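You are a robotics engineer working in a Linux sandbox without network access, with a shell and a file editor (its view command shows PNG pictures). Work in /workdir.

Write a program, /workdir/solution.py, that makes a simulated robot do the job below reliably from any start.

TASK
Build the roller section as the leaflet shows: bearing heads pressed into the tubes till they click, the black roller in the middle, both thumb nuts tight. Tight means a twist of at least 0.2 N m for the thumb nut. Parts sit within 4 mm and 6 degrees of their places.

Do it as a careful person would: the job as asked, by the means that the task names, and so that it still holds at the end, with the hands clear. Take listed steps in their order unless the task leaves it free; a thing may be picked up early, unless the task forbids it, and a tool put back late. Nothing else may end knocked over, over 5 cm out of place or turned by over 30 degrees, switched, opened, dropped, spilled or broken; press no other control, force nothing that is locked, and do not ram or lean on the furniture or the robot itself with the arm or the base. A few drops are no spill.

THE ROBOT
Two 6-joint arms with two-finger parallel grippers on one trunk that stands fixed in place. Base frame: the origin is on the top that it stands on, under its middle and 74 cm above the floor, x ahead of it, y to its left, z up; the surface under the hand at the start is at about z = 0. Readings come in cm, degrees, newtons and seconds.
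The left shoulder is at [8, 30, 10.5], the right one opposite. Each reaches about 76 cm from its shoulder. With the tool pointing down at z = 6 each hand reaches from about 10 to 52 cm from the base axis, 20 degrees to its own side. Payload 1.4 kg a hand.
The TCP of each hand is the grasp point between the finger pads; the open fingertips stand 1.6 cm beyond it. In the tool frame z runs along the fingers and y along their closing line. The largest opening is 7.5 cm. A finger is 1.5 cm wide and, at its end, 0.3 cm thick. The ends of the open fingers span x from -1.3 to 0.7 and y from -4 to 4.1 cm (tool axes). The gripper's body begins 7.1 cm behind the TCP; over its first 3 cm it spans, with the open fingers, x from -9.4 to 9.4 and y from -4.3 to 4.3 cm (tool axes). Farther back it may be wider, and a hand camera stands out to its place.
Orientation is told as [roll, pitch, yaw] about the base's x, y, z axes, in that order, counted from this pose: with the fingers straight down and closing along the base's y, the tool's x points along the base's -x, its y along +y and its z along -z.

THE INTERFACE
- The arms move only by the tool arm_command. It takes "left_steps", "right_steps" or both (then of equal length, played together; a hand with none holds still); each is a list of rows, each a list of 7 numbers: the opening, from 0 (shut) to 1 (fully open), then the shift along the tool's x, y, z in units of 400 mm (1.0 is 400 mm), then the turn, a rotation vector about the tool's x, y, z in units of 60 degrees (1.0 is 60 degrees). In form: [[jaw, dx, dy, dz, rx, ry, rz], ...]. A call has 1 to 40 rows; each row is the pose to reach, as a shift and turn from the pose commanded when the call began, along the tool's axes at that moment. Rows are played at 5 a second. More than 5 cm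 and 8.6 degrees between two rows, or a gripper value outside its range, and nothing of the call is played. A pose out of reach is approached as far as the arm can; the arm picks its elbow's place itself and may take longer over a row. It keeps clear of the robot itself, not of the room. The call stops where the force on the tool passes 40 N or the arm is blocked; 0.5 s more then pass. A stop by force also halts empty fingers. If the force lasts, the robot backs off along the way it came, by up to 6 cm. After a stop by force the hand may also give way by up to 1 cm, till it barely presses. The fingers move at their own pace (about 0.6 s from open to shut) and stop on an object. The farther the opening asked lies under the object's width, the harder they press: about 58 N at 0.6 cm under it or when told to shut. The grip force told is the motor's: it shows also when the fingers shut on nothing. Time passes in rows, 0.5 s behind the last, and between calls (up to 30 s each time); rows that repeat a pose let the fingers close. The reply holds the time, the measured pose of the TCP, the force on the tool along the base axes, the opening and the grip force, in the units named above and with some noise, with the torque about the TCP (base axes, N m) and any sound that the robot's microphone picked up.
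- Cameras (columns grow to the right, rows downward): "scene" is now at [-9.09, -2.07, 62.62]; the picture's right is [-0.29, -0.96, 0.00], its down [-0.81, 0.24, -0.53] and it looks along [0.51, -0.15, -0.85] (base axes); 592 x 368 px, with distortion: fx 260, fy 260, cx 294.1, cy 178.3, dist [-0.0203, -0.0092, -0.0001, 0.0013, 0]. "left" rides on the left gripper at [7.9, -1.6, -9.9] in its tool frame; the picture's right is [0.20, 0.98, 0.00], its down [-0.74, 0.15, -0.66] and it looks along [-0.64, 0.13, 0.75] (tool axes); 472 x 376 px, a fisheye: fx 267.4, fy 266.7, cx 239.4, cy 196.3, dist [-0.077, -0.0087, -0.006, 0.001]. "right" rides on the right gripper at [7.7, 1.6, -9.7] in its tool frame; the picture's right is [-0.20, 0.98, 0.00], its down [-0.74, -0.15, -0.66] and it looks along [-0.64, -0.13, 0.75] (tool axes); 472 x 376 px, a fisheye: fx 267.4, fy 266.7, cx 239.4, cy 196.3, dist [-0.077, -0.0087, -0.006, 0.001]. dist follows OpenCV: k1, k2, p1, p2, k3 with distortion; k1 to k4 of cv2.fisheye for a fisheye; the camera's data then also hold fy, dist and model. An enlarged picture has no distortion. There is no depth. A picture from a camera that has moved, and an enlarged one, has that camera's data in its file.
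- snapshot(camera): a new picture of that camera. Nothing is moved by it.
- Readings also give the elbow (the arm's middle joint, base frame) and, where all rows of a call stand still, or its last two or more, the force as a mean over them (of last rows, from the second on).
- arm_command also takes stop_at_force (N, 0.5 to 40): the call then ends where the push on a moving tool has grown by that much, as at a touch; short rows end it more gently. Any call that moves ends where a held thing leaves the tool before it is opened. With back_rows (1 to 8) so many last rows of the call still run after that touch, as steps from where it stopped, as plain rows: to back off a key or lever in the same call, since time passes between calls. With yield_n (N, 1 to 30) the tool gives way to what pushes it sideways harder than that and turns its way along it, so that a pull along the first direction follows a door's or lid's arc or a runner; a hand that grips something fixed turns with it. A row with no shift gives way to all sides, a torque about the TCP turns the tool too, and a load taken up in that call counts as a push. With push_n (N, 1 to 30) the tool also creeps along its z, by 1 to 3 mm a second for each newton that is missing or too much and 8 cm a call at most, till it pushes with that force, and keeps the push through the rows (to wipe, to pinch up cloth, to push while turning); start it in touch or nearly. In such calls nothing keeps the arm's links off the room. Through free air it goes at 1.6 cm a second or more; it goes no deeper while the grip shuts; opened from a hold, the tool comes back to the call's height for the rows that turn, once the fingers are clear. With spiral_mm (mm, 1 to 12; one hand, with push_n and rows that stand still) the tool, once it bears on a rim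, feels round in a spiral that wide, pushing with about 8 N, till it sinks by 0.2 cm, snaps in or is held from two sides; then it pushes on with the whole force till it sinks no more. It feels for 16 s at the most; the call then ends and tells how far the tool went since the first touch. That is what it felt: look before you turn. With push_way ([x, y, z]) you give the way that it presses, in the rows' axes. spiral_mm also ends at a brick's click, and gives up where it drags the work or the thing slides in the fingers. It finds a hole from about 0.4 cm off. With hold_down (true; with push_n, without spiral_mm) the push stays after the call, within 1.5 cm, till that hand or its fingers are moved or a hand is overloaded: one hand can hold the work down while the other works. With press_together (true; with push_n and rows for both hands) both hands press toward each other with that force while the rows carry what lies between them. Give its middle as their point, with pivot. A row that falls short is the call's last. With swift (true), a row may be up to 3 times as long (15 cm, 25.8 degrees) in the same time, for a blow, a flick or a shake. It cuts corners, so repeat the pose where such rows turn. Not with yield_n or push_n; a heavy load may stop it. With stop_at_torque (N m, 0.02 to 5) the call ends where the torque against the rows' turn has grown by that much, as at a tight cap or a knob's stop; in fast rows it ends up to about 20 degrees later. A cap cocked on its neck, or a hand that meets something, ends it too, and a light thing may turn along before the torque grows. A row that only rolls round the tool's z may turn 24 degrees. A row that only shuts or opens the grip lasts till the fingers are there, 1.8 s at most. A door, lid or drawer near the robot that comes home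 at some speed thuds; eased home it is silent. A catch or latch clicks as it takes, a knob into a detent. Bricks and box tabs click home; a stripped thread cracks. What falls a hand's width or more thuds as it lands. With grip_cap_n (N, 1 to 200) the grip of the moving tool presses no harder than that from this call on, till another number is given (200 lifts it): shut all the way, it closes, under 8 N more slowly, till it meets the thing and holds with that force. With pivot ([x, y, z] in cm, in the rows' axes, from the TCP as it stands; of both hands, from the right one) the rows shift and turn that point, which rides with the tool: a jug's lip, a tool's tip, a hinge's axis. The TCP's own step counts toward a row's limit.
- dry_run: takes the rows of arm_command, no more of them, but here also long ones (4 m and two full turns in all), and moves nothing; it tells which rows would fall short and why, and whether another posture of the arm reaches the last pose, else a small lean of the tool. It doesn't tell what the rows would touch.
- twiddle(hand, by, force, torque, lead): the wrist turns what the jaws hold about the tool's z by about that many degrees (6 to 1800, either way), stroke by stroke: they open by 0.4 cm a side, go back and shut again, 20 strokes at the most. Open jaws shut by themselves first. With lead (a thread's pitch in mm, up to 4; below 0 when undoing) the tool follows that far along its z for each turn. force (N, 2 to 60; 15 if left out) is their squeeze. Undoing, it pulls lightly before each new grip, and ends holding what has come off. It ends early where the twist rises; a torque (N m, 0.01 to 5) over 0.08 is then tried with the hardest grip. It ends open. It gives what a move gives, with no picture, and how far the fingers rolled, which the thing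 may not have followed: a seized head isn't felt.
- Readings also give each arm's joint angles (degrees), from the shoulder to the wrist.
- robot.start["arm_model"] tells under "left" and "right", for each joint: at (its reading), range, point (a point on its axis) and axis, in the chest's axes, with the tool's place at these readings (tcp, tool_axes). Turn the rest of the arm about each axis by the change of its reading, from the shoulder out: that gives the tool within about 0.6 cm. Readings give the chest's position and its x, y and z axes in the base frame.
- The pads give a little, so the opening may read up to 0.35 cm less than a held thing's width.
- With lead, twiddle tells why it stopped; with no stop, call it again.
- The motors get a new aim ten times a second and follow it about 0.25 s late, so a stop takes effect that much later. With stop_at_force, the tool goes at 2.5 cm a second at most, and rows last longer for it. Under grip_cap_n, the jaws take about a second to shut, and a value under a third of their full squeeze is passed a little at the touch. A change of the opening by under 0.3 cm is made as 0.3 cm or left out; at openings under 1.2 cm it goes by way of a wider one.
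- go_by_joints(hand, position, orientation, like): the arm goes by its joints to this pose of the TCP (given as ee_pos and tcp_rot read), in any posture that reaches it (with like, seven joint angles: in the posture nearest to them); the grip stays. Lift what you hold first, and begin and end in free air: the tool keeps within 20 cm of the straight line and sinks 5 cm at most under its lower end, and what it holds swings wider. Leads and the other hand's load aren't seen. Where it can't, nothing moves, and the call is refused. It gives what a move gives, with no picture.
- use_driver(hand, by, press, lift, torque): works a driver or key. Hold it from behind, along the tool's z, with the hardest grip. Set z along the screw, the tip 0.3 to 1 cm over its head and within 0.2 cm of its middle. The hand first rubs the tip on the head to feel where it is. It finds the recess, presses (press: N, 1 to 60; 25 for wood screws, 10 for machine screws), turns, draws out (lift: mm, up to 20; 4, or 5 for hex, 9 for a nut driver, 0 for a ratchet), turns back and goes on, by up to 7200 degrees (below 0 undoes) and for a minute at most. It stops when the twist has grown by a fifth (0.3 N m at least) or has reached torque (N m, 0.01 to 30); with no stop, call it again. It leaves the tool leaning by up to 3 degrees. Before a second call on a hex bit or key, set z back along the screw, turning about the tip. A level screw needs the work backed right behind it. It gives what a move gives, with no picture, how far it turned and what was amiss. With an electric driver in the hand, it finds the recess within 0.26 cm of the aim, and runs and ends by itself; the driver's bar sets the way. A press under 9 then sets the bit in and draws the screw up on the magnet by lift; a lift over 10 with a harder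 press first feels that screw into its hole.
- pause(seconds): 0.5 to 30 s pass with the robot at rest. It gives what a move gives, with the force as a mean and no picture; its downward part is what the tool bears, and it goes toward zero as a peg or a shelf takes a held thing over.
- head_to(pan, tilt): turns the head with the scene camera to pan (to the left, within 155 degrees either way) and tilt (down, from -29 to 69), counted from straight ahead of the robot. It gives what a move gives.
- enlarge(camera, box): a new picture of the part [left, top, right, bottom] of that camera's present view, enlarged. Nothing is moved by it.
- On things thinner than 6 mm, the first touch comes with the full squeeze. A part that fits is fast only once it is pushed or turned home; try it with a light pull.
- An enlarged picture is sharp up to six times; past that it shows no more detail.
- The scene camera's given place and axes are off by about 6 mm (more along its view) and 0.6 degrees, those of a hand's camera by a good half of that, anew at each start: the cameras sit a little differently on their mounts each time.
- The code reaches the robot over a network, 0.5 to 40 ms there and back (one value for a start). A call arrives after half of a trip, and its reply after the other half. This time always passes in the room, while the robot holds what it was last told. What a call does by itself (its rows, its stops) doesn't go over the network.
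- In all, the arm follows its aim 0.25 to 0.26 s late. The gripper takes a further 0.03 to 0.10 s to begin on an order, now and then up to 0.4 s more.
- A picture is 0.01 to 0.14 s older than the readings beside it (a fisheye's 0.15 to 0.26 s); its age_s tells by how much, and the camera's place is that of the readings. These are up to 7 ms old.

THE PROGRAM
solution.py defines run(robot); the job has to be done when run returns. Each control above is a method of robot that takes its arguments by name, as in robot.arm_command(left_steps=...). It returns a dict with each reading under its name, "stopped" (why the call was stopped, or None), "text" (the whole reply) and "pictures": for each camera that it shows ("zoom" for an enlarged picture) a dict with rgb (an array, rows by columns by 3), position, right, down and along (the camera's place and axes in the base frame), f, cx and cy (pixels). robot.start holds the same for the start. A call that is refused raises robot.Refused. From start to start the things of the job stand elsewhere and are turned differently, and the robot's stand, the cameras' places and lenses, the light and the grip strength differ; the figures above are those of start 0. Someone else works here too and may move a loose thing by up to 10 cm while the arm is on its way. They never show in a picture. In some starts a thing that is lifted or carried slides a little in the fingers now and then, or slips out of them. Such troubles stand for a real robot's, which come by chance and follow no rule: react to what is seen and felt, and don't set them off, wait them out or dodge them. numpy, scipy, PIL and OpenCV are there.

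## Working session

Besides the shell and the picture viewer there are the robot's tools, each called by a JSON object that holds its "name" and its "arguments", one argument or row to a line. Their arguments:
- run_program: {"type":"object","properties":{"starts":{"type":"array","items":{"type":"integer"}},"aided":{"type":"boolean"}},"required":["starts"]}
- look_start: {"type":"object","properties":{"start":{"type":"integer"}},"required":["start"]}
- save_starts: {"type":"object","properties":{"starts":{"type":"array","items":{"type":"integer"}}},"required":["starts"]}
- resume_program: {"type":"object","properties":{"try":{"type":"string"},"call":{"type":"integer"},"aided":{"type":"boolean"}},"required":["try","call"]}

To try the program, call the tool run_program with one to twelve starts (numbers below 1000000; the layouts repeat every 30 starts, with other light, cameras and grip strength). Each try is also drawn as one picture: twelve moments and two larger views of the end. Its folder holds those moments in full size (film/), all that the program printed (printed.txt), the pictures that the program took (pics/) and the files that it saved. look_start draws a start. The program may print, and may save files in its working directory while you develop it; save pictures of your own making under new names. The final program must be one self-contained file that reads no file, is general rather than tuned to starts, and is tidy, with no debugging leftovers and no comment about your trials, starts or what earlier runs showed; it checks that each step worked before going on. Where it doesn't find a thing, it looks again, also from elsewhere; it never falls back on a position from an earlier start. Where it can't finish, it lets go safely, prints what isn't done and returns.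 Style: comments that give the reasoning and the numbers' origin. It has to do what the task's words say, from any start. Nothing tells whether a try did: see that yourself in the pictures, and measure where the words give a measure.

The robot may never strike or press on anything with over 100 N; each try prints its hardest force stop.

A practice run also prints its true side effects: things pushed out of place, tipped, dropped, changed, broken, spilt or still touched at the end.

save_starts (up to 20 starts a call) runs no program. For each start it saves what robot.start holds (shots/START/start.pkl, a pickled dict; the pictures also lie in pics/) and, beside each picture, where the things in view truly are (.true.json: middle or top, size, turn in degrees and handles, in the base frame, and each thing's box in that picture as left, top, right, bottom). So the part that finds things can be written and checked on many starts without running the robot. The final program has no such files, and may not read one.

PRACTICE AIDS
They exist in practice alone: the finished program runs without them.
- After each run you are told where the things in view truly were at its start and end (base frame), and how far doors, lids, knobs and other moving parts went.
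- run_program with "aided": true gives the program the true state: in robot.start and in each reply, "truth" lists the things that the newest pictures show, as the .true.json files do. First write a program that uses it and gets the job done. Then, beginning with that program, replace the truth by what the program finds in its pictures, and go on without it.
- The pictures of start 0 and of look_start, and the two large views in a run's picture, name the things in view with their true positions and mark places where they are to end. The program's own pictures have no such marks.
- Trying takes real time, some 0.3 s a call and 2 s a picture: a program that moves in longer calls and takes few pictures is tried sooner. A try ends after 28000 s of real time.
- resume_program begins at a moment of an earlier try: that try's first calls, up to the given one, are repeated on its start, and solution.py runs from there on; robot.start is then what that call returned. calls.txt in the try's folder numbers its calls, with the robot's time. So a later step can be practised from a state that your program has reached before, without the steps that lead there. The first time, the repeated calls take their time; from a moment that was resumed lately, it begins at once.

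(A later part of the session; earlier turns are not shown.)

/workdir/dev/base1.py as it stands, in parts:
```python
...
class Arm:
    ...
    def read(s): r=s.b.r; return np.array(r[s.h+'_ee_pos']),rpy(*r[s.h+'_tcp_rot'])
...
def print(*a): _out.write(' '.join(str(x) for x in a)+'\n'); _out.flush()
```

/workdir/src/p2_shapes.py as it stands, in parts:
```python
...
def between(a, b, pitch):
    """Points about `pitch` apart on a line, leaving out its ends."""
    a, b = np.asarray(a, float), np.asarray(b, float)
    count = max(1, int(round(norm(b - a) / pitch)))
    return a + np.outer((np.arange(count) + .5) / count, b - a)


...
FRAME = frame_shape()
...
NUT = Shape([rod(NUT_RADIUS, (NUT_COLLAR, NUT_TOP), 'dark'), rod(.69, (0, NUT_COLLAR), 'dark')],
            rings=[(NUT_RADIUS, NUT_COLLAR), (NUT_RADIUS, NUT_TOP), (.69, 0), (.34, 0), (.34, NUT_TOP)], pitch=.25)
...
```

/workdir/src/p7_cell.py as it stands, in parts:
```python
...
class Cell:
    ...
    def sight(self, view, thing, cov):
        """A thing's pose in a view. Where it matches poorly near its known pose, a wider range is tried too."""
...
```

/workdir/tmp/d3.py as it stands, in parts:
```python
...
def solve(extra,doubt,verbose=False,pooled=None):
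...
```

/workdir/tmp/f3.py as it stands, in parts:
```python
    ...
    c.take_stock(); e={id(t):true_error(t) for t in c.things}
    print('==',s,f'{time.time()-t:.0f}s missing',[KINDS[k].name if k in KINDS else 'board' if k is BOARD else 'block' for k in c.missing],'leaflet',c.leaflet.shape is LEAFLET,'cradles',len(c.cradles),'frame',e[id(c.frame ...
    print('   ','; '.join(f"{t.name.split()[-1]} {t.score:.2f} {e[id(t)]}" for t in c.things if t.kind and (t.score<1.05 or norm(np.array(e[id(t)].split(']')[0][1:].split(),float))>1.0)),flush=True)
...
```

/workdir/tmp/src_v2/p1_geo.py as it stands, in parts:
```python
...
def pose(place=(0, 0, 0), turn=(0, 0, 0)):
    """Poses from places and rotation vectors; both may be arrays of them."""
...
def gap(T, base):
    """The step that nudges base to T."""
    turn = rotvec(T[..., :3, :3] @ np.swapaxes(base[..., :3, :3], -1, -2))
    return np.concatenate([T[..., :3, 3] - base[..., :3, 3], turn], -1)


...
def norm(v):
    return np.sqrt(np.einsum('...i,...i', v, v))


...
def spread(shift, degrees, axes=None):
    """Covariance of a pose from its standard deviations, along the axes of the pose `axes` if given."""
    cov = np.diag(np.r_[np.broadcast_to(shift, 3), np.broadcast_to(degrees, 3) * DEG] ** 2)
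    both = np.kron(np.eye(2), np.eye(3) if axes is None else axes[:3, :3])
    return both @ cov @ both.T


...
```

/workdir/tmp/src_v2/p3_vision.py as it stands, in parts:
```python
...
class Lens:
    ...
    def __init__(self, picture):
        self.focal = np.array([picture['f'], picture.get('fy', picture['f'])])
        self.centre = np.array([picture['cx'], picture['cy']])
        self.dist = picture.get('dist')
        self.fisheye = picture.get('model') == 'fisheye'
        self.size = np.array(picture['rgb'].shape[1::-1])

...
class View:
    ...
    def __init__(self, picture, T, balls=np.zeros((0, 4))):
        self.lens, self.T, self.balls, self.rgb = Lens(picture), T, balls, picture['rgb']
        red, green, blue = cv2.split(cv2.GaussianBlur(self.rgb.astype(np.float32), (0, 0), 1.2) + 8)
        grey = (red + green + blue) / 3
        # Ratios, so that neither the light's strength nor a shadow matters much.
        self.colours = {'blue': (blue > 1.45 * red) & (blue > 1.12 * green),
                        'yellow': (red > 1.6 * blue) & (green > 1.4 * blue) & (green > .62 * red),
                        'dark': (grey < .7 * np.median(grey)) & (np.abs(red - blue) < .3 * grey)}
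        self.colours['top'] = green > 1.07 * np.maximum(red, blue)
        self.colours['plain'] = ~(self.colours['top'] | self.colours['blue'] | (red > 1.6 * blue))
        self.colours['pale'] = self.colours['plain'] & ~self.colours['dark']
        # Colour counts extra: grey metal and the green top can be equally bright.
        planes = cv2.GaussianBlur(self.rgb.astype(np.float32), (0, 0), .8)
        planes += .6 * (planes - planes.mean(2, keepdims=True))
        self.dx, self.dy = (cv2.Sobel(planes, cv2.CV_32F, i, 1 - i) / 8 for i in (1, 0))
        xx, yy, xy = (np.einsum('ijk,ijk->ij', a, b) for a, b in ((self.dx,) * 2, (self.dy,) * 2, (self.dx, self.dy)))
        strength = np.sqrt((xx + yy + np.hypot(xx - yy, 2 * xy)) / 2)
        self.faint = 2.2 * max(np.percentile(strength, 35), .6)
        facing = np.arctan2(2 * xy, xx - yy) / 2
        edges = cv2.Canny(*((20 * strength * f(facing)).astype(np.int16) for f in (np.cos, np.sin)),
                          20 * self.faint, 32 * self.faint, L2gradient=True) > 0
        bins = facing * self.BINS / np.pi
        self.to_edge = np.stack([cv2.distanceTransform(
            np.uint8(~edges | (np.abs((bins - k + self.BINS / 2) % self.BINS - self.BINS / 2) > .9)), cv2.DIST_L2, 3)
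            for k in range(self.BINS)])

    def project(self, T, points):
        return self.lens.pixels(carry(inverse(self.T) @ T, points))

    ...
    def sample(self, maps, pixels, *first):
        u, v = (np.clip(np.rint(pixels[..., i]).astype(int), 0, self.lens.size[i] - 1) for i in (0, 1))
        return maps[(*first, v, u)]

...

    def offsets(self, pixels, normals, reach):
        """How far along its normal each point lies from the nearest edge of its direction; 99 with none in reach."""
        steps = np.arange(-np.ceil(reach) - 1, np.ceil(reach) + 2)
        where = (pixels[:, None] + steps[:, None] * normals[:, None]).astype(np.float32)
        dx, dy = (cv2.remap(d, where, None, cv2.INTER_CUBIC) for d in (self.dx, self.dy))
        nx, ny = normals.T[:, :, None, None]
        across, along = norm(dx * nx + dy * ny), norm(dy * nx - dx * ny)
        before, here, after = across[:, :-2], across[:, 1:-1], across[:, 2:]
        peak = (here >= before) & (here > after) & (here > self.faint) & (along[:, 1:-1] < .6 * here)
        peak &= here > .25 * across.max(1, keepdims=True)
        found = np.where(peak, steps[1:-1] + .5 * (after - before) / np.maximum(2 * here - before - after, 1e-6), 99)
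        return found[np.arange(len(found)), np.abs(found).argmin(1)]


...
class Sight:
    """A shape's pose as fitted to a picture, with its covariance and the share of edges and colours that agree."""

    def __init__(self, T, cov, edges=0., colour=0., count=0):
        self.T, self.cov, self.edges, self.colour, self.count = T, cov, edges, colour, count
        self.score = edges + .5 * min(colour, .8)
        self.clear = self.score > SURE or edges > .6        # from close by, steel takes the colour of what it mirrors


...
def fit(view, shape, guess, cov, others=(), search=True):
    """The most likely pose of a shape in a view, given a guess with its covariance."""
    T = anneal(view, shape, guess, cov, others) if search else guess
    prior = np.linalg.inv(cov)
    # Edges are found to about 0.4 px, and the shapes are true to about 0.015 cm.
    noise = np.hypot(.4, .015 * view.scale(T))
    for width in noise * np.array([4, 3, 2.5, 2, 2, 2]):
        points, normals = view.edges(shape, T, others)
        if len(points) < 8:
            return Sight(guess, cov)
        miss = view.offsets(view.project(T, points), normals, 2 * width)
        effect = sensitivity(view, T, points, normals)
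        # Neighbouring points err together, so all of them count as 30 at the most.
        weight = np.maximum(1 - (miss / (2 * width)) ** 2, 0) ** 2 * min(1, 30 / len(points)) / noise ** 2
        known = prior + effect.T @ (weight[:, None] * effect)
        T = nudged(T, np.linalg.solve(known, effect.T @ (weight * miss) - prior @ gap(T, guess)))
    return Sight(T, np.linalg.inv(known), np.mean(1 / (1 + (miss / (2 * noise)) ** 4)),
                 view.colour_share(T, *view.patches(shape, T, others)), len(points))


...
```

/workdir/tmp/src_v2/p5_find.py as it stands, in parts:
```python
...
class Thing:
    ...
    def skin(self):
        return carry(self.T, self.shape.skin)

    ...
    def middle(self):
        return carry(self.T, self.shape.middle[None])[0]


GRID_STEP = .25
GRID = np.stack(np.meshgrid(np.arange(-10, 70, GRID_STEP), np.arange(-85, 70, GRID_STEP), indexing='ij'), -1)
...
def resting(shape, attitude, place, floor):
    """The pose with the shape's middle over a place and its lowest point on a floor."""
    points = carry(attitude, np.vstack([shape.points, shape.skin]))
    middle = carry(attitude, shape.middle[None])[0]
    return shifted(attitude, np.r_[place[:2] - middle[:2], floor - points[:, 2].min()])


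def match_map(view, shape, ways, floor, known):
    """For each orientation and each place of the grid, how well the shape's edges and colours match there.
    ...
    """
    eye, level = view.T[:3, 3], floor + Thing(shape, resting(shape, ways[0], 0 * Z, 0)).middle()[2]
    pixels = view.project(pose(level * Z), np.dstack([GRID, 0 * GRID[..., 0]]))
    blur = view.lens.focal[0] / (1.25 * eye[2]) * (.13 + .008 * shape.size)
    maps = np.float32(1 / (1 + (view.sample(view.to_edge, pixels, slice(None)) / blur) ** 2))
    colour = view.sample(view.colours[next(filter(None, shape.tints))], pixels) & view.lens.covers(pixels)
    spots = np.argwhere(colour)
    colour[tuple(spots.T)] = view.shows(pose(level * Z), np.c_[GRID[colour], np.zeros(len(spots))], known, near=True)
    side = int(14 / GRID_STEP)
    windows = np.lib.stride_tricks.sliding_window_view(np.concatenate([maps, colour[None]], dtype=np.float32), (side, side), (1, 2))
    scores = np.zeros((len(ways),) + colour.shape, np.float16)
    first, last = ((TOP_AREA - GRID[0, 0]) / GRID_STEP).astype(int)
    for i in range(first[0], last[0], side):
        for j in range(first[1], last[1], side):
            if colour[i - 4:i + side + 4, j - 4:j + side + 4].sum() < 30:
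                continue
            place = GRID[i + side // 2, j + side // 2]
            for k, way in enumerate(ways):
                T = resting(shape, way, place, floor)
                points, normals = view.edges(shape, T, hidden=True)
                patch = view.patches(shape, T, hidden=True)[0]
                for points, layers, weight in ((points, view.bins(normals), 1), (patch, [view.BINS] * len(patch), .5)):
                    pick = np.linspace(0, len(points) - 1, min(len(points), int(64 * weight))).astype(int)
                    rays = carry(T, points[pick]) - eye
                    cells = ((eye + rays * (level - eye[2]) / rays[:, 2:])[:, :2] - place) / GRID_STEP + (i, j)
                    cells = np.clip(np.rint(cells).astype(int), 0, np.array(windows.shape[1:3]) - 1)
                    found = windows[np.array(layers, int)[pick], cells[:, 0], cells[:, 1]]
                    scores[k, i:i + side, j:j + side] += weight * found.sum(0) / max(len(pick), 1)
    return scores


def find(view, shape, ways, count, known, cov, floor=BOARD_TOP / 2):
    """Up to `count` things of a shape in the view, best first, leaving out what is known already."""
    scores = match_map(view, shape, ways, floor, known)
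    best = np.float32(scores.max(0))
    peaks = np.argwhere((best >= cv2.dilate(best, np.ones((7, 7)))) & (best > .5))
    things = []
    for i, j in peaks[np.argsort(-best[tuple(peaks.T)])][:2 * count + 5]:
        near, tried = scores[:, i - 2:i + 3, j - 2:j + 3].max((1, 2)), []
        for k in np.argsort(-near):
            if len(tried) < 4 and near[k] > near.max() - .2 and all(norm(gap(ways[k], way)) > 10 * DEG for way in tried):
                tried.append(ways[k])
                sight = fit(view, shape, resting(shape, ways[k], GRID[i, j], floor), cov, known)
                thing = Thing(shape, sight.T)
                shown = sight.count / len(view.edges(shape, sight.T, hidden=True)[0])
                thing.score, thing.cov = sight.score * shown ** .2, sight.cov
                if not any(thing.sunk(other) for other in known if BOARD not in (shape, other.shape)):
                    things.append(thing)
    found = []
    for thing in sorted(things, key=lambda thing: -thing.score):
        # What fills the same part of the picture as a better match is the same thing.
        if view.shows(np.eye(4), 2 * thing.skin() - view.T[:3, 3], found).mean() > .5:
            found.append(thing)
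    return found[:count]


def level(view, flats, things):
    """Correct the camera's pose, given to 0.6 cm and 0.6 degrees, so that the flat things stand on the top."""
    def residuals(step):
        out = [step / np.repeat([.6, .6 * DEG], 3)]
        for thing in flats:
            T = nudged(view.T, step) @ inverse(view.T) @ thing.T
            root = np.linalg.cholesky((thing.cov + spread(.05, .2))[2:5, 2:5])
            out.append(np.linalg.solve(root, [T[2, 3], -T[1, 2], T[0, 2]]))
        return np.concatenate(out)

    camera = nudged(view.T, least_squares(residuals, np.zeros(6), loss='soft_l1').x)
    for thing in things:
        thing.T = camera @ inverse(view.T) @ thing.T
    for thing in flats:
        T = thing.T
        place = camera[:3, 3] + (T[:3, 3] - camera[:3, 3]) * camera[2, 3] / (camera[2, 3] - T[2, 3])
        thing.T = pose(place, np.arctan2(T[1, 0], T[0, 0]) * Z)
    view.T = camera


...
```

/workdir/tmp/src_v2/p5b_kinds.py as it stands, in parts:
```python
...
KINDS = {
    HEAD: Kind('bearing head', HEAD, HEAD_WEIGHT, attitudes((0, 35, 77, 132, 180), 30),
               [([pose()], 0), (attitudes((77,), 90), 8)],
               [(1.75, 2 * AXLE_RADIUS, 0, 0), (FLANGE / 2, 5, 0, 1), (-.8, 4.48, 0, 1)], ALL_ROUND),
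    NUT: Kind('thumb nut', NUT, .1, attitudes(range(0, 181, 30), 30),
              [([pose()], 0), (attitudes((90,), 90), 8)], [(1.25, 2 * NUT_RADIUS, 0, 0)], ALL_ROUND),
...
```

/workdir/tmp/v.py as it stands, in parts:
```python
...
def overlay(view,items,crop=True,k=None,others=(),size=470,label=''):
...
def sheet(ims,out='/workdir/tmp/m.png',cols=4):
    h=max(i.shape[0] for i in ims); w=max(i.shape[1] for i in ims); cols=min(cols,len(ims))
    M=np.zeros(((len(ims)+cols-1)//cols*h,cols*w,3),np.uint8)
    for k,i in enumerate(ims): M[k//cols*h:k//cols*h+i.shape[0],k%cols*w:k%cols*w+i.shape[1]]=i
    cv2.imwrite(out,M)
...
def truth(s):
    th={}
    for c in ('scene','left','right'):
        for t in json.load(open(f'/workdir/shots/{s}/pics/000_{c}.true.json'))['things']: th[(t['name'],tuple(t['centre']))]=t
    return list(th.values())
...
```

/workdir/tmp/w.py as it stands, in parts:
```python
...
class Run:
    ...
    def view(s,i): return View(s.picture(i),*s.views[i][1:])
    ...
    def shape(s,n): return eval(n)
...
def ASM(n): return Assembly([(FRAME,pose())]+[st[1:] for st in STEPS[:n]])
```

```bash
cd /workdir && cat >> tmp/w.py <<'E'
import re
def run_surveys(R):
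    """(view index, last call before, steps done, frame pose)"""
    txt=open(R.dir+'/out.txt').read(); done=[(int(a),int(b)) for a,b in re.findall(r"\[(\d+)\|\d+\] CHECKPOINT done (\d)",txt)]
    fr=re.findall(r"\[(\d+)\|\d+\] frame [\d.]+ \[(.*?)\] \[(.*?)\]",txt); calls=[]; k=0
    for i,(n,a,r) in enumerate(R.log):
        if n=='enlarge' and a['camera']=='scene':
            k+=1
            if k%8==0: calls.append(i)
    idx=[i for i,v in enumerate(R.views) if isinstance(v[0]['rgb'],str)]; out=[]
    for i,n in zip(idx,calls):
        f=[f for f in fr if int(f[0])<=n]; p,x=(np.array(a.split(),float) for a in f[-1][1:])
        out.append((i,n,max([0]+[b for a,b in done if a<n]),pose(p*(1,1,0),np.arctan2(x[1],x[0])*Z)))
    return out
E
cat > tmp/i3.py <<'E'
exec(open('/workdir/tmp/w.py').read())
for name in sys.argv[1:]:
    R=Run(name); seen=set()
    for i,n,d,T in run_surveys(R)[1:]:
        if d in seen or d in (4,6): continue
        seen.add(d); v=R.view(i); sh=ASM(d) if d else FRAME
        s=max((fit(v,sh,T,spread(.5,1)) for _ in range(2)),key=lambda s:s.score); o=[]
        for dx in ((1.5,0),(3,0),(7.5,0),(0,2),(0,5)):
            g=T@pose((*dx,0)); w=max((fit(v,sh,g,k*spread(.3,1)) for k in (1,9)),key=lambda s:s.score); o.append(f'{w.edges:.2f}/{w.colour:.2f}/{norm(w.T[:3,3]-s.T[:3,3]):.1f}')
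        print(name,d,f'{s.edges:.2f} {s.colour:.2f}',gap(s.T,T)[:3],' '.join(o),flush=True)
E
(OMP_NUM_THREADS=1 python tmp/i3.py 027_start0 027_start2 027_start5 > tmp/a.txt &  OMP_NUM_THREADS=1 python tmp/i3.py 027_start8 027_start13 027_start17 > tmp/b.txt; wait); cat tmp/a.txt tmp/b.txt
```

```text
027_start0 0 0.76 0.97 [0.03 0.39 0.21] 0.76/0.97/0.0 0.76/0.97/0.0 0.44/0.90/7.5 0.76/0.97/0.0 0.76/0.97/0.0
027_start0 1 0.71 0.96 [-0.1   0.    0.17] 0.71/0.96/0.0 0.71/0.96/0.0 0.31/0.95/4.5 0.70/0.96/0.0 0.30/0.90/0.6
027_start0 2 0.65 0.93 [-0.11 -0.    0.18] 0.65/0.93/0.0 0.65/0.93/0.0 0.37/0.77/7.3 0.65/0.93/0.0 0.27/0.74/2.2
027_start0 3 0.61 0.98 [-0.11 -0.01  0.18] 0.61/0.98/0.0 0.61/0.98/0.0 0.42/0.49/7.4 0.61/0.98/0.0 0.61/0.98/0.0
027_start2 0 0.83 0.73 [-0.53  0.27  0.09] 0.83/0.73/0.0 0.83/0.73/0.0 0.46/0.71/7.6 0.83/0.73/0.0 0.83/0.73/0.0
027_start2 1 0.75 0.78 [-0.07  0.    0.11] 0.75/0.78/0.0 0.75/0.78/0.0 0.35/0.74/7.5 0.74/0.78/0.0 0.31/0.74/0.4
027_start2 2 0.66 0.83 [-0.04  0.01  0.11] 0.66/0.83/0.0 0.66/0.83/0.0 0.41/0.53/7.5 0.66/0.83/0.0 0.66/0.82/0.0
027_start2 3 0.64 0.88 [-0.01  0.01  0.07] 0.65/0.88/0.0 0.65/0.88/0.0 0.45/0.45/7.5 0.64/0.88/0.0 0.64/0.88/0.0
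027_start2 5 0.69 0.69 [-0.29  0.07  0.37] 0.58/0.75/0.2 0.69/0.68/0.0 0.45/0.48/7.5 0.69/0.69/0.0 0.20/0.43/2.6
027_start2 7 0.69 0.77 [-0.23  0.06  0.29] 0.69/0.75/0.0 0.69/0.77/0.0 0.35/0.64/3.0 0.69/0.77/0.0 0.45/0.78/0.2
027_start5 0 0.79 0.67 [-0.14  0.76  0.  ] 0.70/0.71/0.2 0.50/0.88/1.3 0.44/0.62/7.6 0.79/0.67/0.0 0.79/0.67/0.0
027_start5 1 0.76 0.71 [-0.12  0.76 -0.01] 0.76/0.71/0.0 0.76/0.71/0.0 0.23/0.74/8.1 0.76/0.71/0.0 0.45/0.84/0.2
027_start5 2 0.67 0.78 [-0.13  0.75  0.01] 0.66/0.78/0.0 0.49/0.86/2.0 0.30/0.80/2.2 0.66/0.78/0.0 0.66/0.78/0.0
027_start5 3 0.66 0.87 [-0.15  0.75  0.03] 0.66/0.87/0.0 0.65/0.87/0.0 0.42/0.42/7.5 0.66/0.85/0.0 0.66/0.85/0.0
027_start5 5 0.76 0.85 [-0.17  0.01  0.22] 0.76/0.85/0.0 0.76/0.85/0.0 0.39/0.51/3.2 0.76/0.85/0.0 0.76/0.85/0.0
027_start5 7 0.76 0.73 [-0.19  0.    0.2 ] 0.76/0.73/0.0 0.76/0.73/0.0 0.36/0.27/7.4 0.76/0.73/0.0 0.56/0.79/0.5
027_start8 0 0.81 0.73 [ 0.19 -0.09  0.13] 0.81/0.73/0.0 0.81/0.73/0.0 0.44/0.76/7.6 0.81/0.73/0.0 0.22/0.60/4.9
027_start8 1 0.73 0.77 [-0.07  0.02  0.11] 0.73/0.77/0.0 0.44/0.85/1.1 0.31/0.64/7.5 0.73/0.77/0.0 0.26/0.58/6.6
027_start8 2 0.71 0.82 [-0.09  0.02  0.12] 0.71/0.82/0.0 0.70/0.82/0.0 0.26/0.66/6.4 0.71/0.82/0.0 0.30/0.59/1.9
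027_start8 3 0.68 0.88 [-0.07  0.01  0.09] 0.68/0.88/0.0 0.68/0.88/0.0 0.43/0.42/7.5 0.68/0.88/0.1 0.26/0.72/2.1
027_start8 5 0.72 0.80 [-0.13  0.01  0.14] 0.72/0.78/0.0 0.72/0.78/0.0 0.38/0.55/3.5 0.72/0.78/0.1 0.34/0.67/2.1
027_start8 7 0.73 0.75 [-0.09 -0.    0.09] 0.73/0.75/0.0 0.73/0.75/0.0 0.26/0.52/4.1 0.73/0.73/0.0 0.33/0.71/1.3
027_start13 0 0.83 0.77 [0.01 1.11 0.02] 0.83/0.77/0.0 0.35/0.72/3.9 0.42/0.62/7.5 0.83/0.77/0.0 0.83/0.77/0.0
027_start13 1 0.81 0.71 [0.01 1.11 0.02] 0.81/0.71/0.0 0.81/0.71/0.0 0.15/0.63/10.1 0.82/0.73/0.0 0.81/0.73/0.0
027_start13 2 0.80 0.81 [ 0.03  1.12 -0.  ] 0.80/0.81/0.0 0.46/0.78/0.7 0.41/0.39/7.5 0.80/0.81/0.0 0.78/0.80/0.1
027_start13 3 0.79 0.90 [ 0.09  1.1  -0.07] 0.79/0.90/0.0 0.79/0.90/0.0 0.51/0.28/7.5 0.79/0.90/0.0 0.78/0.90/0.0
027_start13 5 0.80 0.80 [0.06 1.12 0.03] 0.79/0.80/0.0 0.79/0.80/0.0 0.48/0.40/7.5 0.79/0.80/0.0 0.72/0.79/0.3
027_start13 7 0.80 0.77 [0.03 1.12 0.04] 0.80/0.77/0.0 0.80/0.77/0.0 0.39/0.37/7.5 0.80/0.77/0.0 0.68/0.75/0.6
027_start17 0 0.74 0.75 [-0.2   0.11  0.17] 0.74/0.77/0.1 0.65/0.77/0.2 0.41/0.79/7.5 0.74/0.75/0.0 0.60/0.82/0.2
027_start17 1 0.64 0.78 [ 0.05 -0.01  0.07] 0.71/0.73/0.2 0.64/0.78/0.0 0.32/0.80/3.6 0.71/0.73/0.2 0.32/0.80/0.3
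027_start17 2 0.66 0.82 [-0.13 -0.05  0.23] 0.66/0.82/0.0 0.66/0.82/0.0 0.32/0.70/6.3 0.66/0.82/0.0 0.66/0.82/0.0
027_start17 3 0.64 0.94 [-0.16 -0.07  0.23] 0.64/0.94/0.1 0.63/0.94/0.0 0.20/0.66/5.1 0.64/0.94/0.0 0.31/0.74/1.6
027_start17 5 0.66 0.78 [-0.36 -0.09  0.48] 0.66/0.78/0.1 0.66/0.78/0.1 0.40/0.65/1.2 0.66/0.78/0.0 0.31/0.48/2.0
027_start17 7 0.68 0.77 [-0.32 -0.09  0.39] 0.67/0.77/0.0 0.67/0.77/0.1 0.34/0.56/3.6 0.67/0.77/0.0 0.30/0.62/1.2
```

```bash
cd /workdir && python - <<'E'
def sub(f,a,b,n=1):
    s=open(f).read(); assert s.count(a)==n,(f,a,s.count(a)); open(f,'w').write(s.replace(a,b))
sub('src/p3_vision.py','''    def offsets(self, pixels''','''    def darker_share(self, points):
        """On what share of their outline some points are darker than what lies just beyond it."""
        hull = cv2.convexHull(np.float32(self.project(pose(), points)))[:, 0]
        rim = np.vstack([between(a, b, 1) for a, b in zip(hull, np.roll(hull, 1, 0))])
        inner, outer = (self.sample(self.grey, rim.mean(0) + grow * (rim - rim.mean(0))) for grow in (.6, 1.35))
        return np.mean(outer > 1.25 * np.median(inner))

    def offsets(self, pixels''')
sub('src/p3_vision.py','grey = (red + green + blue) / 3','self.grey = grey = (red + green + blue) / 3')
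E
cat > tmp/i4.py <<'E'
exec(open('/workdir/tmp/w.py').read())
src=open('/workdir/src/p5_find.py').read().replace('[:2 * count + 5]','[:25]'); exec(src[src.index('def find('):src.index('def level(')])
for name in sys.argv[1:]:
    R=Run(name); seen=set(); TR=[np.array(t['centre']) for t in truth(R.start) if 'nut' in t['name']]
    for i,n,d,T in run_surveys(R)[1:]:
        if (d in seen or d not in (0,3,5,6)) and not (R.start==17 and 1160<n<1200): continue
        seen.add(d); v=R.view(i); sh=ASM(d) if d else FRAME
        s=max((fit(v,sh,T,spread(.5,1)) for _ in range(2)),key=lambda s:s.score); t=time.time()
        F=find(v,NUT,KINDS[NUT].ways,6,[Thing(sh,s.T)],KINDS[NUT].doubt)
        print(name,d,f'{time.time()-t:.0f}s',' '.join(f"{'T' if min(norm(f.middle()[:2]-p[:2]) for p in TR)<2.2 else 'f'}{f.score:.2f}/{v.darker_share(f.skin()):.2f}{f.middle()[:2].round().astype(int)}" for f in F),flush=True)
E
(OMP_NUM_THREADS=1 python tmp/i4.py 027_start0 027_start2 027_start5 > tmp/a.txt 2>&1 &  OMP_NUM_THREADS=1 python tmp/i4.py 027_start8 027_start13 027_start17 > tmp/b.txt 2>&1; wait); cat tmp/a.txt tmp/b.txt
```

```text
027_start0 0 6s T1.32/0.89[31 25] T1.07/0.92[28 33] f1.01/0.48[29 13] f0.97/0.65[36  9] f0.97/0.72[29 13] f0.96/0.07[35 14]
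027_start0 3 7s T1.32/0.88[31 25] T1.05/0.92[29 33] f0.97/0.24[ 29 -12] f0.92/0.39[54 36] f0.91/0.08[47 47] f0.90/0.38[54 36]
027_start2 0 6s T1.28/0.84[33 26] T1.16/1.00[40 38] f1.12/0.70[28 14] f1.10/0.60[37 16] f1.08/0.66[28 14] f1.06/0.69[33 13]
027_start2 3 6s T1.27/0.88[33 26] T1.17/1.00[40 38] f1.04/0.04[39  0] f0.99/0.37[28 -3] f0.97/0.85[28 -3] f0.91/0.54[54 37]
027_start2 5 6s T1.26/0.85[33 26] T1.17/1.00[41 38] f1.14/0.63[ 47 -21] f1.09/0.63[ 46 -21] f1.04/0.64[ 37 -15] f0.93/0.57[54 37]
027_start2 6 6s T1.16/1.00[41 38] f1.09/0.27[29 -6] f0.97/0.56[ 46 -21] f0.96/0.61[28 -2] f0.95/0.60[29 -9] f0.95/0.39[ 44 -20]
027_start5 0 6s T1.27/0.84[31 25] T1.17/0.93[30 34] f1.10/0.67[29 14] f1.06/0.72[29  9] f1.06/0.72[29  9] f1.02/0.45[37 12]
027_start5 3 7s T1.28/0.85[31 25] T1.16/0.92[30 34] f1.13/0.61[36 -1] f0.92/0.83[29 -1] f0.90/0.77[28 -3] f0.90/0.40[54 37]
027_start5 5 6s T1.26/0.85[31 25] T1.16/0.92[30 35] f1.03/0.53[35 -1] f1.03/0.62[ 37 -12] f1.00/0.71[27 -1] f0.97/0.79[47 42]
027_start5 6 7s T1.28/0.87[31 25] f1.05/0.42[35 -2] f1.03/0.43[35 -2] f0.95/0.00[ 22 -27] f0.91/0.79[ 29 -11] f0.89/0.40[53 37]
027_start8 0 6s T1.23/0.90[22 25] T1.19/0.54[36 22] f1.04/0.35[32  8] f1.04/0.26[33  8] f1.03/0.43[30  9] f1.02/0.02[31 12]
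027_start8 3 5s T1.23/0.90[22 25] f1.20/0.59[ 36 -16] f1.19/0.69[ 36 -19] f1.18/0.04[ 37 -19] T1.16/0.53[36 22] f1.15/0.73[36 -8]
027_start8 5 6s T1.22/0.93[22 25] f1.19/0.71[ 36 -13] f1.19/0.71[ 36 -12] f1.19/0.67[ 36 -15] f1.17/0.05[ 37 -15] f1.16/0.05[ 37 -17]
027_start8 6 5s f1.22/0.03[ 37 -19] f1.19/0.67[ 36 -14] f1.18/0.71[ 36 -13] T1.18/0.54[36 22] f1.18/0.07[ 37 -14] f1.18/0.08[ 37 -13]
027_start13 0 6s T1.33/0.91[28 32] T1.31/0.88[25 26] f1.09/0.00[29 16] f1.09/0.84[56 39] f1.07/0.73[24 11] f1.04/0.75[57 40]
027_start13 3 7s T1.34/0.92[25 26] T1.33/0.90[28 32] f1.11/0.89[56 39] f1.05/0.80[56 39] f1.04/0.80[56 39] f1.02/0.77[56 39]
027_start13 5 7s T1.34/0.95[25 26] T1.32/0.89[28 32] f1.11/0.88[56 39] f1.07/0.79[56 39] f1.05/0.00[28 -6] f0.99/0.00[ 28 -13]
027_start13 6 7s T1.34/0.93[25 26] f1.07/0.78[56 39] f1.06/0.00[ 28 -15] f1.04/0.00[27 -9] f1.03/0.73[56 39] f1.03/0.00[28 -4]
027_start17 0 6s T1.24/0.77[30 40] T1.18/0.66[22 46] f1.17/0.32[36 29] f1.16/0.29[36 27] f1.08/0.62[33 31] f1.00/0.61[36 24]
027_start17 3 6s T1.23/0.81[30 39] T1.19/0.72[22 46] f1.08/0.71[43 12] f1.07/0.71[43 12] f1.00/0.44[ 24 -67] f0.99/0.42[43 10]
027_start17 5 5s T1.23/0.80[30 39] T1.19/0.72[22 46] f1.03/0.40[ 24 -68] f0.99/0.67[44 -2] f0.93/0.00[35 -2] f0.92/0.43[53 51]
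027_start17 6 6s T1.23/0.72[23 46] f1.01/0.49[ 24 -66] f0.99/0.16[37 -2] f0.97/0.51[ 24 -67] f0.97/0.00[35 -2] f0.96/0.61[28 15]
027_start17 6 6s f1.08/0.22[36 -2] f1.05/0.20[37 -2] f1.04/0.46[ 24 -66] f1.02/0.24[36 -2] f0.96/0.26[32 -1] f0.96/0.11[42 -2]
027_start17 6 6s f1.04/0.21[36 -2] f0.96/0.46[36  7] f0.95/0.59[30 -1] f0.95/0.71[27 14] f0.94/0.07[42 -2] f0.94/0.05[33 -2]
```

```bash
cd /workdir && cat > tmp/i5.py <<'E'
exec(open('/workdir/tmp/w.py').read())
ims=[]
def crop(v,p,label,mask=False):
    u=v.project(pose(),np.array([[*p,1.]]))[0].astype(int); im=v.rgb[...,::-1].copy()
    if mask: im[v.colours['dark']]=(255,0,255)
    im=cv2.copyMakeBorder(im,50,50,50,50,0)[u[1]:u[1]+100,u[0]:u[0]+100]; im=cv2.resize(im,None,fx=2.4,fy=2.4,interpolation=cv2.INTER_CUBIC); cv2.putText(im,label,(3,12),0,.42,(255,255,0),1); ims.append(im)
for name,sel,ps in (('027_start17',lambda n,d:1160<n<1180,[(24.3,46.7),(36,-2),(24,-66)]),('027_start8',lambda n,d:d==6,[(36,22),(36,-14),(37,-19)]),('027_start13',lambda n,d:d==5,[(56,39),(25,26)]),('027_start2',lambda n,d:d==5,[(47,-21),(40,38),(28,-3)]),('027_start0',lambda n,d:d==3,[(28.5,33.5)])):
    R=Run(name); i=[i for i,n,d,T in run_surveys(R) if sel(n,d)][0]; v=R.view(i)
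    for p in ps: crop(v,p,f'{R.start} {p}'); crop(v,p,'',True)
sheet(ims,cols=6)
E
OMP_NUM_THREADS=1 python tmp/i5.py
```

```text
(no output)
```

View /workdir/tmp/m.png

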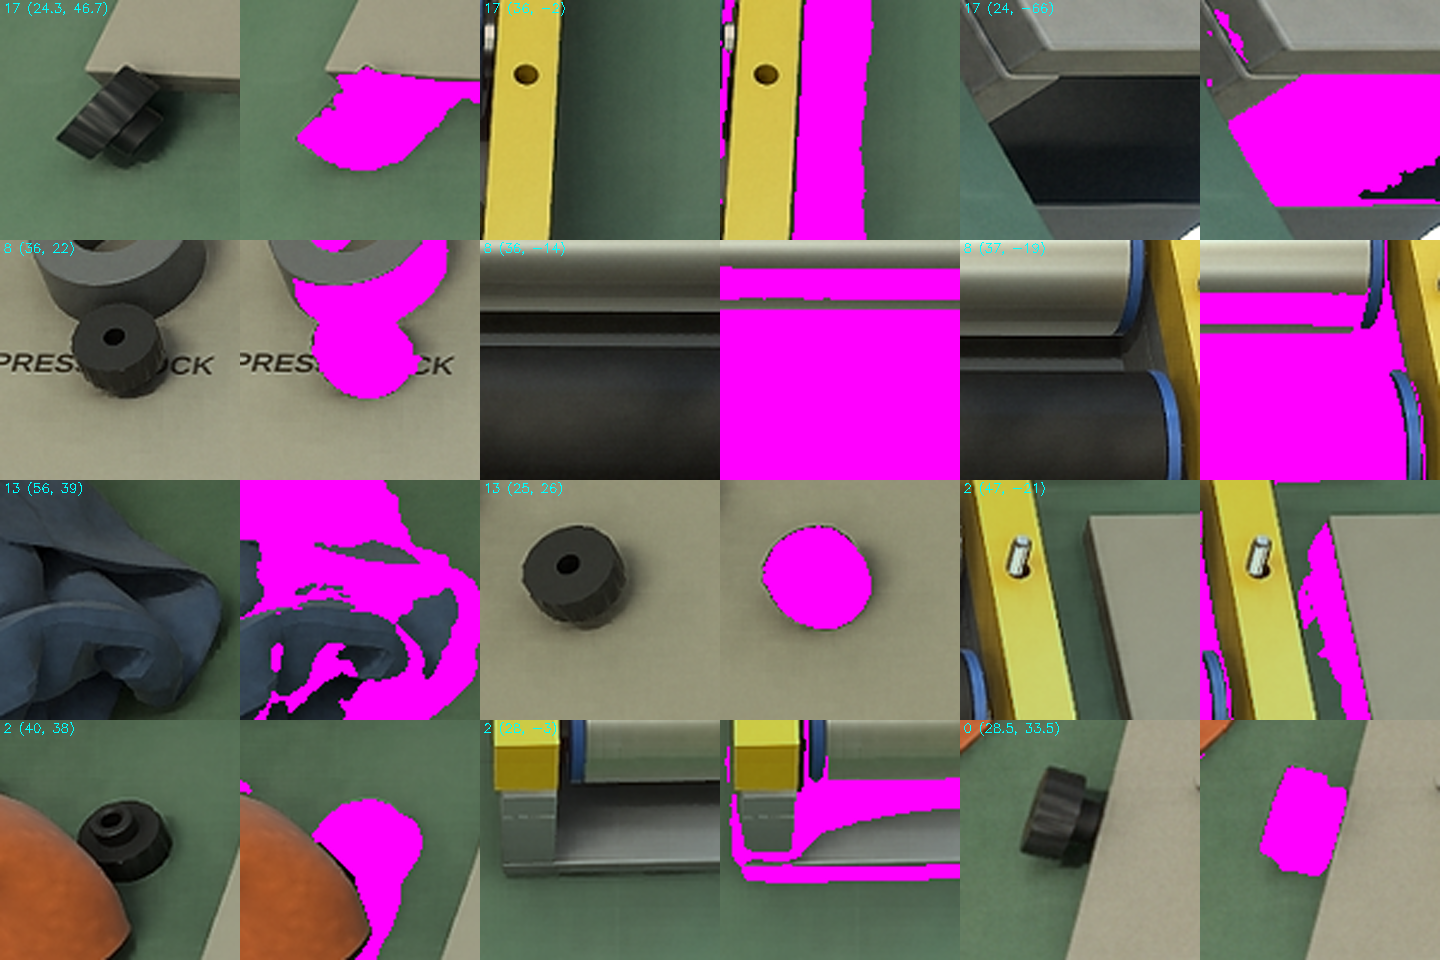

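```bash
cd /workdir && cat > tmp/i6.py <<'E'
exec(open('/workdir/tmp/w.py').read())
R=Run('027_start17'); i,n,d,T=[x for x in run_surveys(R) if 1160<x[1]<1180][0]; v=R.view(i); sh=ASM(d)
s=max((fit(v,sh,T,spread(.5,1)) for _ in range(2)),key=lambda s:s.score)
ways=KINDS[NUT].ways; sc=match_map(v,NUT,ways,.6,[Thing(sh,s.T)]); best=np.float32(sc.max(0))
peaks = np.argwhere((best >= cv2.dilate(best, np.ones((7, 7)))) & (best > .5)); peaks=peaks[np.argsort(-best[tuple(peaks.T)])]
print(len(peaks)); ims=[]
for r,(a,b) in enumerate(peaks):
    if r<12 or norm(GRID[a,b]-(24.3,46.7))<3: print(r,GRID[a,b],best[a,b],sc[:,a,b].argmax())
    if norm(GRID[a,b]-(24.3,46.7))<3:
        for k in np.argsort(-sc[:,a-2:a+3,b-2:b+3].max((1,2)))[:4]:
            f=fit(v,NUT,resting(NUT,ways[k],GRID[a,b],.6),KINDS[NUT].doubt); print('   ',ways[k][:3,2],f.edges,f.colour,f.T[:3,2]); ims.append(overlay(v,[(NUT,f.T)],size=250))
sheet(ims[:8])
E
OMP_NUM_THREADS=1 python tmp/i6.py
```

```text
235
0 [35.75 -1.75] 1.109375 28
1 [34.75 -1.75] 1.1064453 34
2 [39.25 -2.25] 1.1064453 34
3 [37.   -1.75] 1.0957031 34
4 [43.  -2.5] 1.0878906 34
5 [24.   45.75] 1.0722656 0
    [0. 0. 1.] 0.38107859929328536 0.972972972972973 [0.07 0.03 1.  ]
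    [-0.25 -0.43 -0.87] 0.32861159066519663 0.9183673469387755 [-0.12 -0.5  -0.86]
    [-0.25 -0.43  0.87] 0.37881673804713456 0.8648648648648649 [-0.48 -0.51  0.71]
    [ 0.43  0.25 -0.87] 0.3787451624842641 0.9736842105263158 [ 0.38  0.54 -0.75]
6 [32.   -1.75] 1.0722656 34
7 [42.  -2.5] 1.0683594 28
8 [ 24.  -66.5] 1.0039062 13
9 [27.75 -1.75] 0.99072266 28
10 [26.75 -0.75] 0.9902344 27
11 [ 24.  -65.5] 0.9902344 13
```

View /workdir/tmp/m.png

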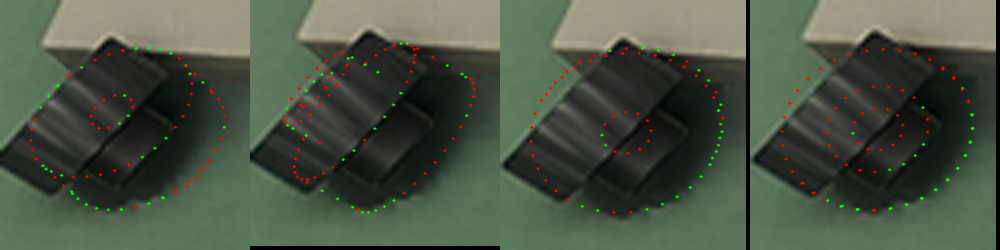

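```bash
cd /workdir && cp tmp/src_v2/p3_vision.py src/p3_vision.py && python - <<'E'
def sub(f,a,b,n=1):
    s=open(f).read(); assert s.count(a)==n,(f,a,s.count(a)); open(f,'w').write(s.replace(a,b))
sub('src/p3_vision.py',"""(np.abs(red - blue) < .3 * grey)}
""","""(np.abs(red - blue) < .3 * grey)}
        self.colours['dark'] &= green < 1.12 * np.maximum(red, blue)      # a shadow on the top stays green
""")
sub('src/p3_vision.py','''    def __init__(self, T, cov, edges=0., colour=0., count=0):
        self.T, self.cov, self.edges, self.colour, self.count = T, cov, edges, colour, count
''','''    def __init__(self, T, cov, edges=0., weakest=0., colour=0., count=0):
        self.T, self.cov, self.edges, self.colour, self.count = T, cov, edges, colour, count
        self.weakest = weakest      # the share among the edges of the direction that agrees least
''')
sub('src/p3_vision.py','''    return Sight(T, np.linalg.inv(known), np.mean(1 / (1 + (miss / (2 * noise)) ** 4)),
                 view.colour''','''    agree = 1 / (1 + (miss / (2 * noise)) ** 4)
    shares = np.linalg.eigvals(np.linalg.solve(normals.T @ normals + np.eye(2), normals.T @ (agree[:, None] * normals)))
    return Sight(T, np.linalg.inv(known), agree.mean(), shares.real.min(),
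                 view.colour''')
E
cat > tmp/i4.py <<'E'
exec(open('/workdir/tmp/w.py').read())
src=open('/workdir/src/p5_find.py').read().replace('[:2 * count + 5]','[:14]').replace('len(tried) < 4','len(tried) < 8').replace("thing.score, thing.cov = sight.score * shown ** .2, sight.cov","thing.s=sight; thing.score, thing.cov = (sight.score+.5*(sight.weakest-sight.edges)) * shown ** .2, sight.cov"); exec(src[src.index('def find('):src.index('def level(')])
for name in sys.argv[1:]:
    R=Run(name); seen=set(); TR=[np.array(t['centre']) for t in truth(R.start) if 'nut' in t['name']]
    for i,n,d,T in run_surveys(R)[1:]:
        if (d in seen or d not in (0,5)) and not (R.start==17 and 1160<n<1200): continue
        seen.add(d); v=R.view(i); sh=ASM(d) if d else FRAME
        s=max((fit(v,sh,T,spread(.5,1)) for _ in range(2)),key=lambda s:s.score); t=time.time()
        F=find(v,NUT,KINDS[NUT].ways,5,[Thing(sh,s.T)],KINDS[NUT].doubt)
        print(name,d,f'{time.time()-t:.0f}s',' '.join(f"{'T' if min(norm(f.middle()[:2]-p[:2]) for p in TR)<2.2 else 'f'}{f.score:.2f}({f.s.edges:.2f},{f.s.weakest:.2f},{f.s.colour:.1f}){f.middle()[:2].round().astype(int)}" for f in F),flush=True)
E
(OMP_NUM_THREADS=1 python tmp/i4.py 027_start0 027_start2 027_start5 027_start18 > tmp/a.txt 2>&1 &  OMP_NUM_THREADS=1 python tmp/i4.py 027_start8 027_start13 027_start17 027_start14 > tmp/b.txt 2>&1; wait); cat tmp/a.txt tmp/b.txt
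```

```text
027_start0 0 5s T1.30(0.92,0.87,0.9)[31 25] T0.98(0.69,0.66,0.6)[28 33] f0.80(0.49,0.31,1.0)[30  8] f0.79(0.50,0.28,1.0)[32  9] f0.74(0.66,0.07,0.7)[36 12]
027_start2 0 4s T1.26(0.88,0.84,1.0)[33 26] f0.83(0.46,0.40,1.0)[29 10] f0.77(0.68,0.07,1.0)[29 17] f0.76(0.71,0.00,1.0)[28 14] f0.75(0.52,0.19,1.0)[29 21]
027_start2 5 5s T1.24(0.87,0.82,1.0)[33 26] T1.07(0.75,0.62,0.8)[40 38] f0.87(0.68,0.27,0.8)[28 -3] f0.77(0.81,0.11,1.0)[ 37 -14] f0.68(0.39,0.31,0.7)[47 51]
027_start5 0 5s T1.25(0.88,0.83,0.9)[31 25] f0.86(0.51,0.42,1.0)[30  9] f0.86(0.70,0.26,0.8)[35 10] f0.83(0.50,0.36,1.0)[32  9] f0.83(0.67,0.19,0.9)[29  9]
027_start5 5 5s T1.23(0.86,0.80,0.9)[31 25] T1.13(0.76,0.69,0.8)[30 34] f0.76(0.70,0.09,0.9)[35 -1] f0.75(0.57,0.18,1.0)[ 8 28] f0.74(0.57,0.19,0.9)[ 8 28]
027_start18 0 3s T1.20(0.82,0.77,0.9)[30 35] f0.79(0.56,0.23,1.0)[31 20] f0.75(0.41,0.29,1.0)[29 20] f0.72(0.64,0.00,1.0)[28 25] f0.71(0.61,0.00,1.0)[29 25]
027_start8 0 4s T1.21(0.83,0.80,0.8)[22 25] T1.17(0.79,0.76,1.0)[36 22] T1.01(0.68,0.55,0.9)[37 22] f0.84(0.50,0.44,0.7)[ 33 -26] f0.78(0.50,0.26,0.9)[28  4]
027_start8 5 4s T1.21(0.82,0.80,0.9)[22 25] T1.14(0.76,0.72,1.0)[36 22] f0.87(0.89,0.20,1.0)[ 36 -19] f0.83(0.83,0.15,0.8)[ 29 -19] f0.79(0.87,0.00,1.0)[ 36 -13]
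027_start13 0 5s T1.29(0.91,0.88,1.0)[25 26] T1.29(0.93,0.85,1.0)[28 32] f0.86(0.51,0.40,1.0)[27 11] f0.83(0.71,0.14,0.9)[56 39] f0.81(0.68,0.14,0.9)[56 39]
027_start13 5 6s T1.31(0.94,0.88,1.0)[25 26] T1.28(0.92,0.85,1.0)[28 32] f0.81(0.69,0.14,1.0)[56 39] f0.79(0.62,0.27,0.7)[55 40] f0.79(0.57,0.20,1.0)[43 -3]
027_start17 0 5s T1.23(0.84,0.81,1.0)[30 40] f0.77(0.61,0.12,0.8)[36 24] f0.76(0.45,0.27,1.0)[31 25] f0.74(0.85,0.00,0.6)[36 29] f0.74(0.67,0.00,0.9)[33 31]
027_start17 5 5s T1.20(0.83,0.78,0.9)[30 40] T1.16(0.79,0.73,0.8)[22 46] f0.76(0.49,0.26,0.8)[ 24 -64] f0.72(0.83,0.00,1.0)[42  4] f0.72(0.83,0.00,1.0)[42  6]
027_start17 6 4s f0.79(0.52,0.40,0.9)[28 15] f0.77(0.68,0.20,1.0)[ 24 -66] f0.73(0.43,0.22,0.8)[44 40] f0.72(0.43,0.21,0.9)[44 40] f0.71(0.42,0.21,0.9)[44 40]
027_start17 6 4s T0.79(0.42,0.41,0.7)[24 46] T0.75(0.43,0.41,0.7)[24 46] f0.71(0.47,0.23,0.9)[28 15] f0.69(0.60,0.13,1.0)[ 24 -64] f0.68(0.66,0.11,0.6)[ 24 -65]
027_start14 0 6s T1.18(0.82,0.74,1.0)[37 21] T1.11(0.73,0.68,0.8)[23 22] f0.76(0.46,0.26,1.0)[33  4] f0.73(0.59,0.07,1.0)[38  8] f0.70(0.45,0.13,1.0)[29  7]
```

```bash
cd /workdir && python - <<'E'
def sub(f,a,b,n=1):
    s=open(f).read(); assert s.count(a)==n,(f,a,s.count(a)); open(f,'w').write(s.replace(a,b))
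sub('src/p5_find.py','''                for points, layers, weight in ((points, view.bins(normals), 1), (patch, [view.BINS] * len(patch), .5)):
                    pick = np.linspace(0, len(points) - 1, min(len(points), int(64 * weight))).astype(int)
''','''                # The edges across the main direction count as much as those along it, or any straight rim would match.
                main, bins = np.abs(normals @ np.linalg.eigh(normals.T @ normals)[1][:, 1]) > .7, view.bins(normals)
                for points, layers in ((points[main], bins[main]), (points[~main], bins[~main]), (patch, [view.BINS] * len(patch))):
                    pick = np.linspace(0, len(points) - 1, min(len(points), 32)).astype(int)
''')
sub('src/p5_find.py','+= weight * found.sum(0)','+= .5 * found.sum(0)')
sub('src/p5_find.py','''np.concatenate([maps, colour[None]], dtype=np.float32)''','''np.concatenate([maps, stands_out[None]])''')
sub('src/p5_find.py','''    side = int(14 / GRID_STEP)
''','''    stands_out = np.float32(colour) - cv2.blur(np.float32(colour), (int(2 * shape.size / GRID_STEP),) * 2)
    side = int(14 / GRID_STEP)
''')
E
cat > tmp/i7.py <<'E'
exec(open('/workdir/tmp/w.py').read())
for name in sys.argv[1:]:
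    R=Run(name); seen=set(); TR=[np.array(t['centre']) for t in truth(R.start) if 'nut' in t['name']]
    for i,n,d,T in run_surveys(R)[1:]:
        if (d in seen or d not in (0,5)) and not (R.start==17 and 1160<n<1200): continue
        seen.add(d); v=R.view(i); sh=ASM(d) if d else FRAME
        s=max((fit(v,sh,T,spread(.5,1)) for _ in range(2)),key=lambda s:s.score); t=time.time()
        ways=KINDS[NUT].ways; sc=match_map(v,NUT,ways,.6,[Thing(sh,s.T)]); best=np.float32(sc.max(0))
        peaks = np.argwhere((best >= cv2.dilate(best, np.ones((7, 7)))) & (best > .5)); peaks=peaks[np.argsort(-best[tuple(peaks.T)])]
        print(name,d,' '.join(f"{'T' if min(norm(GRID[a,b]-p[:2]) for p in TR)<2.2 else 'f'}{best[a,b]:.2f}" for a,b in peaks[:12]),flush=True)
E
(OMP_NUM_THREADS=1 python tmp/i7.py 027_start0 027_start2 027_start5 027_start18 > tmp/a.txt 2>&1 &  OMP_NUM_THREADS=1 python tmp/i7.py 027_start8 027_start13 027_start17 027_start14 > tmp/b.txt 2>&1; wait); cat tmp/a.txt tmp/b.txt
```

```text
027_start0 0 T1.08 T1.00 f0.86 f0.81 f0.81 f0.80 f0.80 f0.79 f0.77 f0.76 f0.75 f0.74
027_start2 0 T1.06 T0.96 f0.95 f0.90 f0.89 f0.89 f0.88 f0.85 f0.84 f0.82 f0.81 f0.81
027_start2 5 T1.17 T0.98 f0.82 f0.80 f0.76 f0.75 f0.74 f0.74 f0.74 f0.72 f0.72 f0.72
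027_start5 0 T1.04 T0.95 f0.93 f0.93 f0.89 f0.89 f0.89 f0.87 f0.80 f0.78 f0.77 f0.73
027_start5 5 T1.10 T0.92 f0.81 f0.76 f0.73 f0.73 f0.73 f0.72 f0.72 f0.70 f0.69 f0.69
027_start18 0 T1.09 f0.96 f0.92 f0.90 f0.87 f0.86 f0.86 T0.78 f0.77 f0.75 f0.73 f0.72
027_start8 0 T1.12 f1.04 T0.99 f0.93 f0.91 f0.89 f0.88 f0.86 f0.77 f0.76 f0.75 f0.72
027_start8 5 T1.09 T1.04 f0.81 f0.81 f0.78 f0.77 f0.74 f0.73 f0.73 f0.73 f0.73 f0.71
027_start13 0 T1.16 T1.07 f0.86 f0.86 f0.86 f0.85 f0.85 f0.85 f0.83 f0.77 f0.74 f0.74
027_start13 5 T1.20 T1.10 f0.83 f0.81 f0.80 f0.77 f0.77 f0.77 f0.76 f0.76 f0.74 f0.74
027_start17 0 T1.02 f0.94 f0.93 f0.92 f0.91 T0.90 f0.88 f0.86 f0.71 f0.71 f0.70 f0.70
027_start17 5 T1.18 T0.93 f0.76 f0.74 f0.72 f0.71 f0.70 f0.70 f0.69 f0.69 f0.68 f0.67
027_start17 6 T0.85 f0.74 f0.74 f0.73 f0.72 f0.71 f0.69 f0.68 f0.68 f0.67 f0.67 f0.67
027_start17 6 T0.86 f0.77 f0.72 f0.72 f0.71 f0.71 f0.69 f0.69 f0.69 f0.69 f0.67 f0.67
027_start14 0 T1.10 T0.96 f0.91 f0.90 f0.88 f0.86 f0.85 f0.81 f0.78 f0.73 f0.73 f0.73
```

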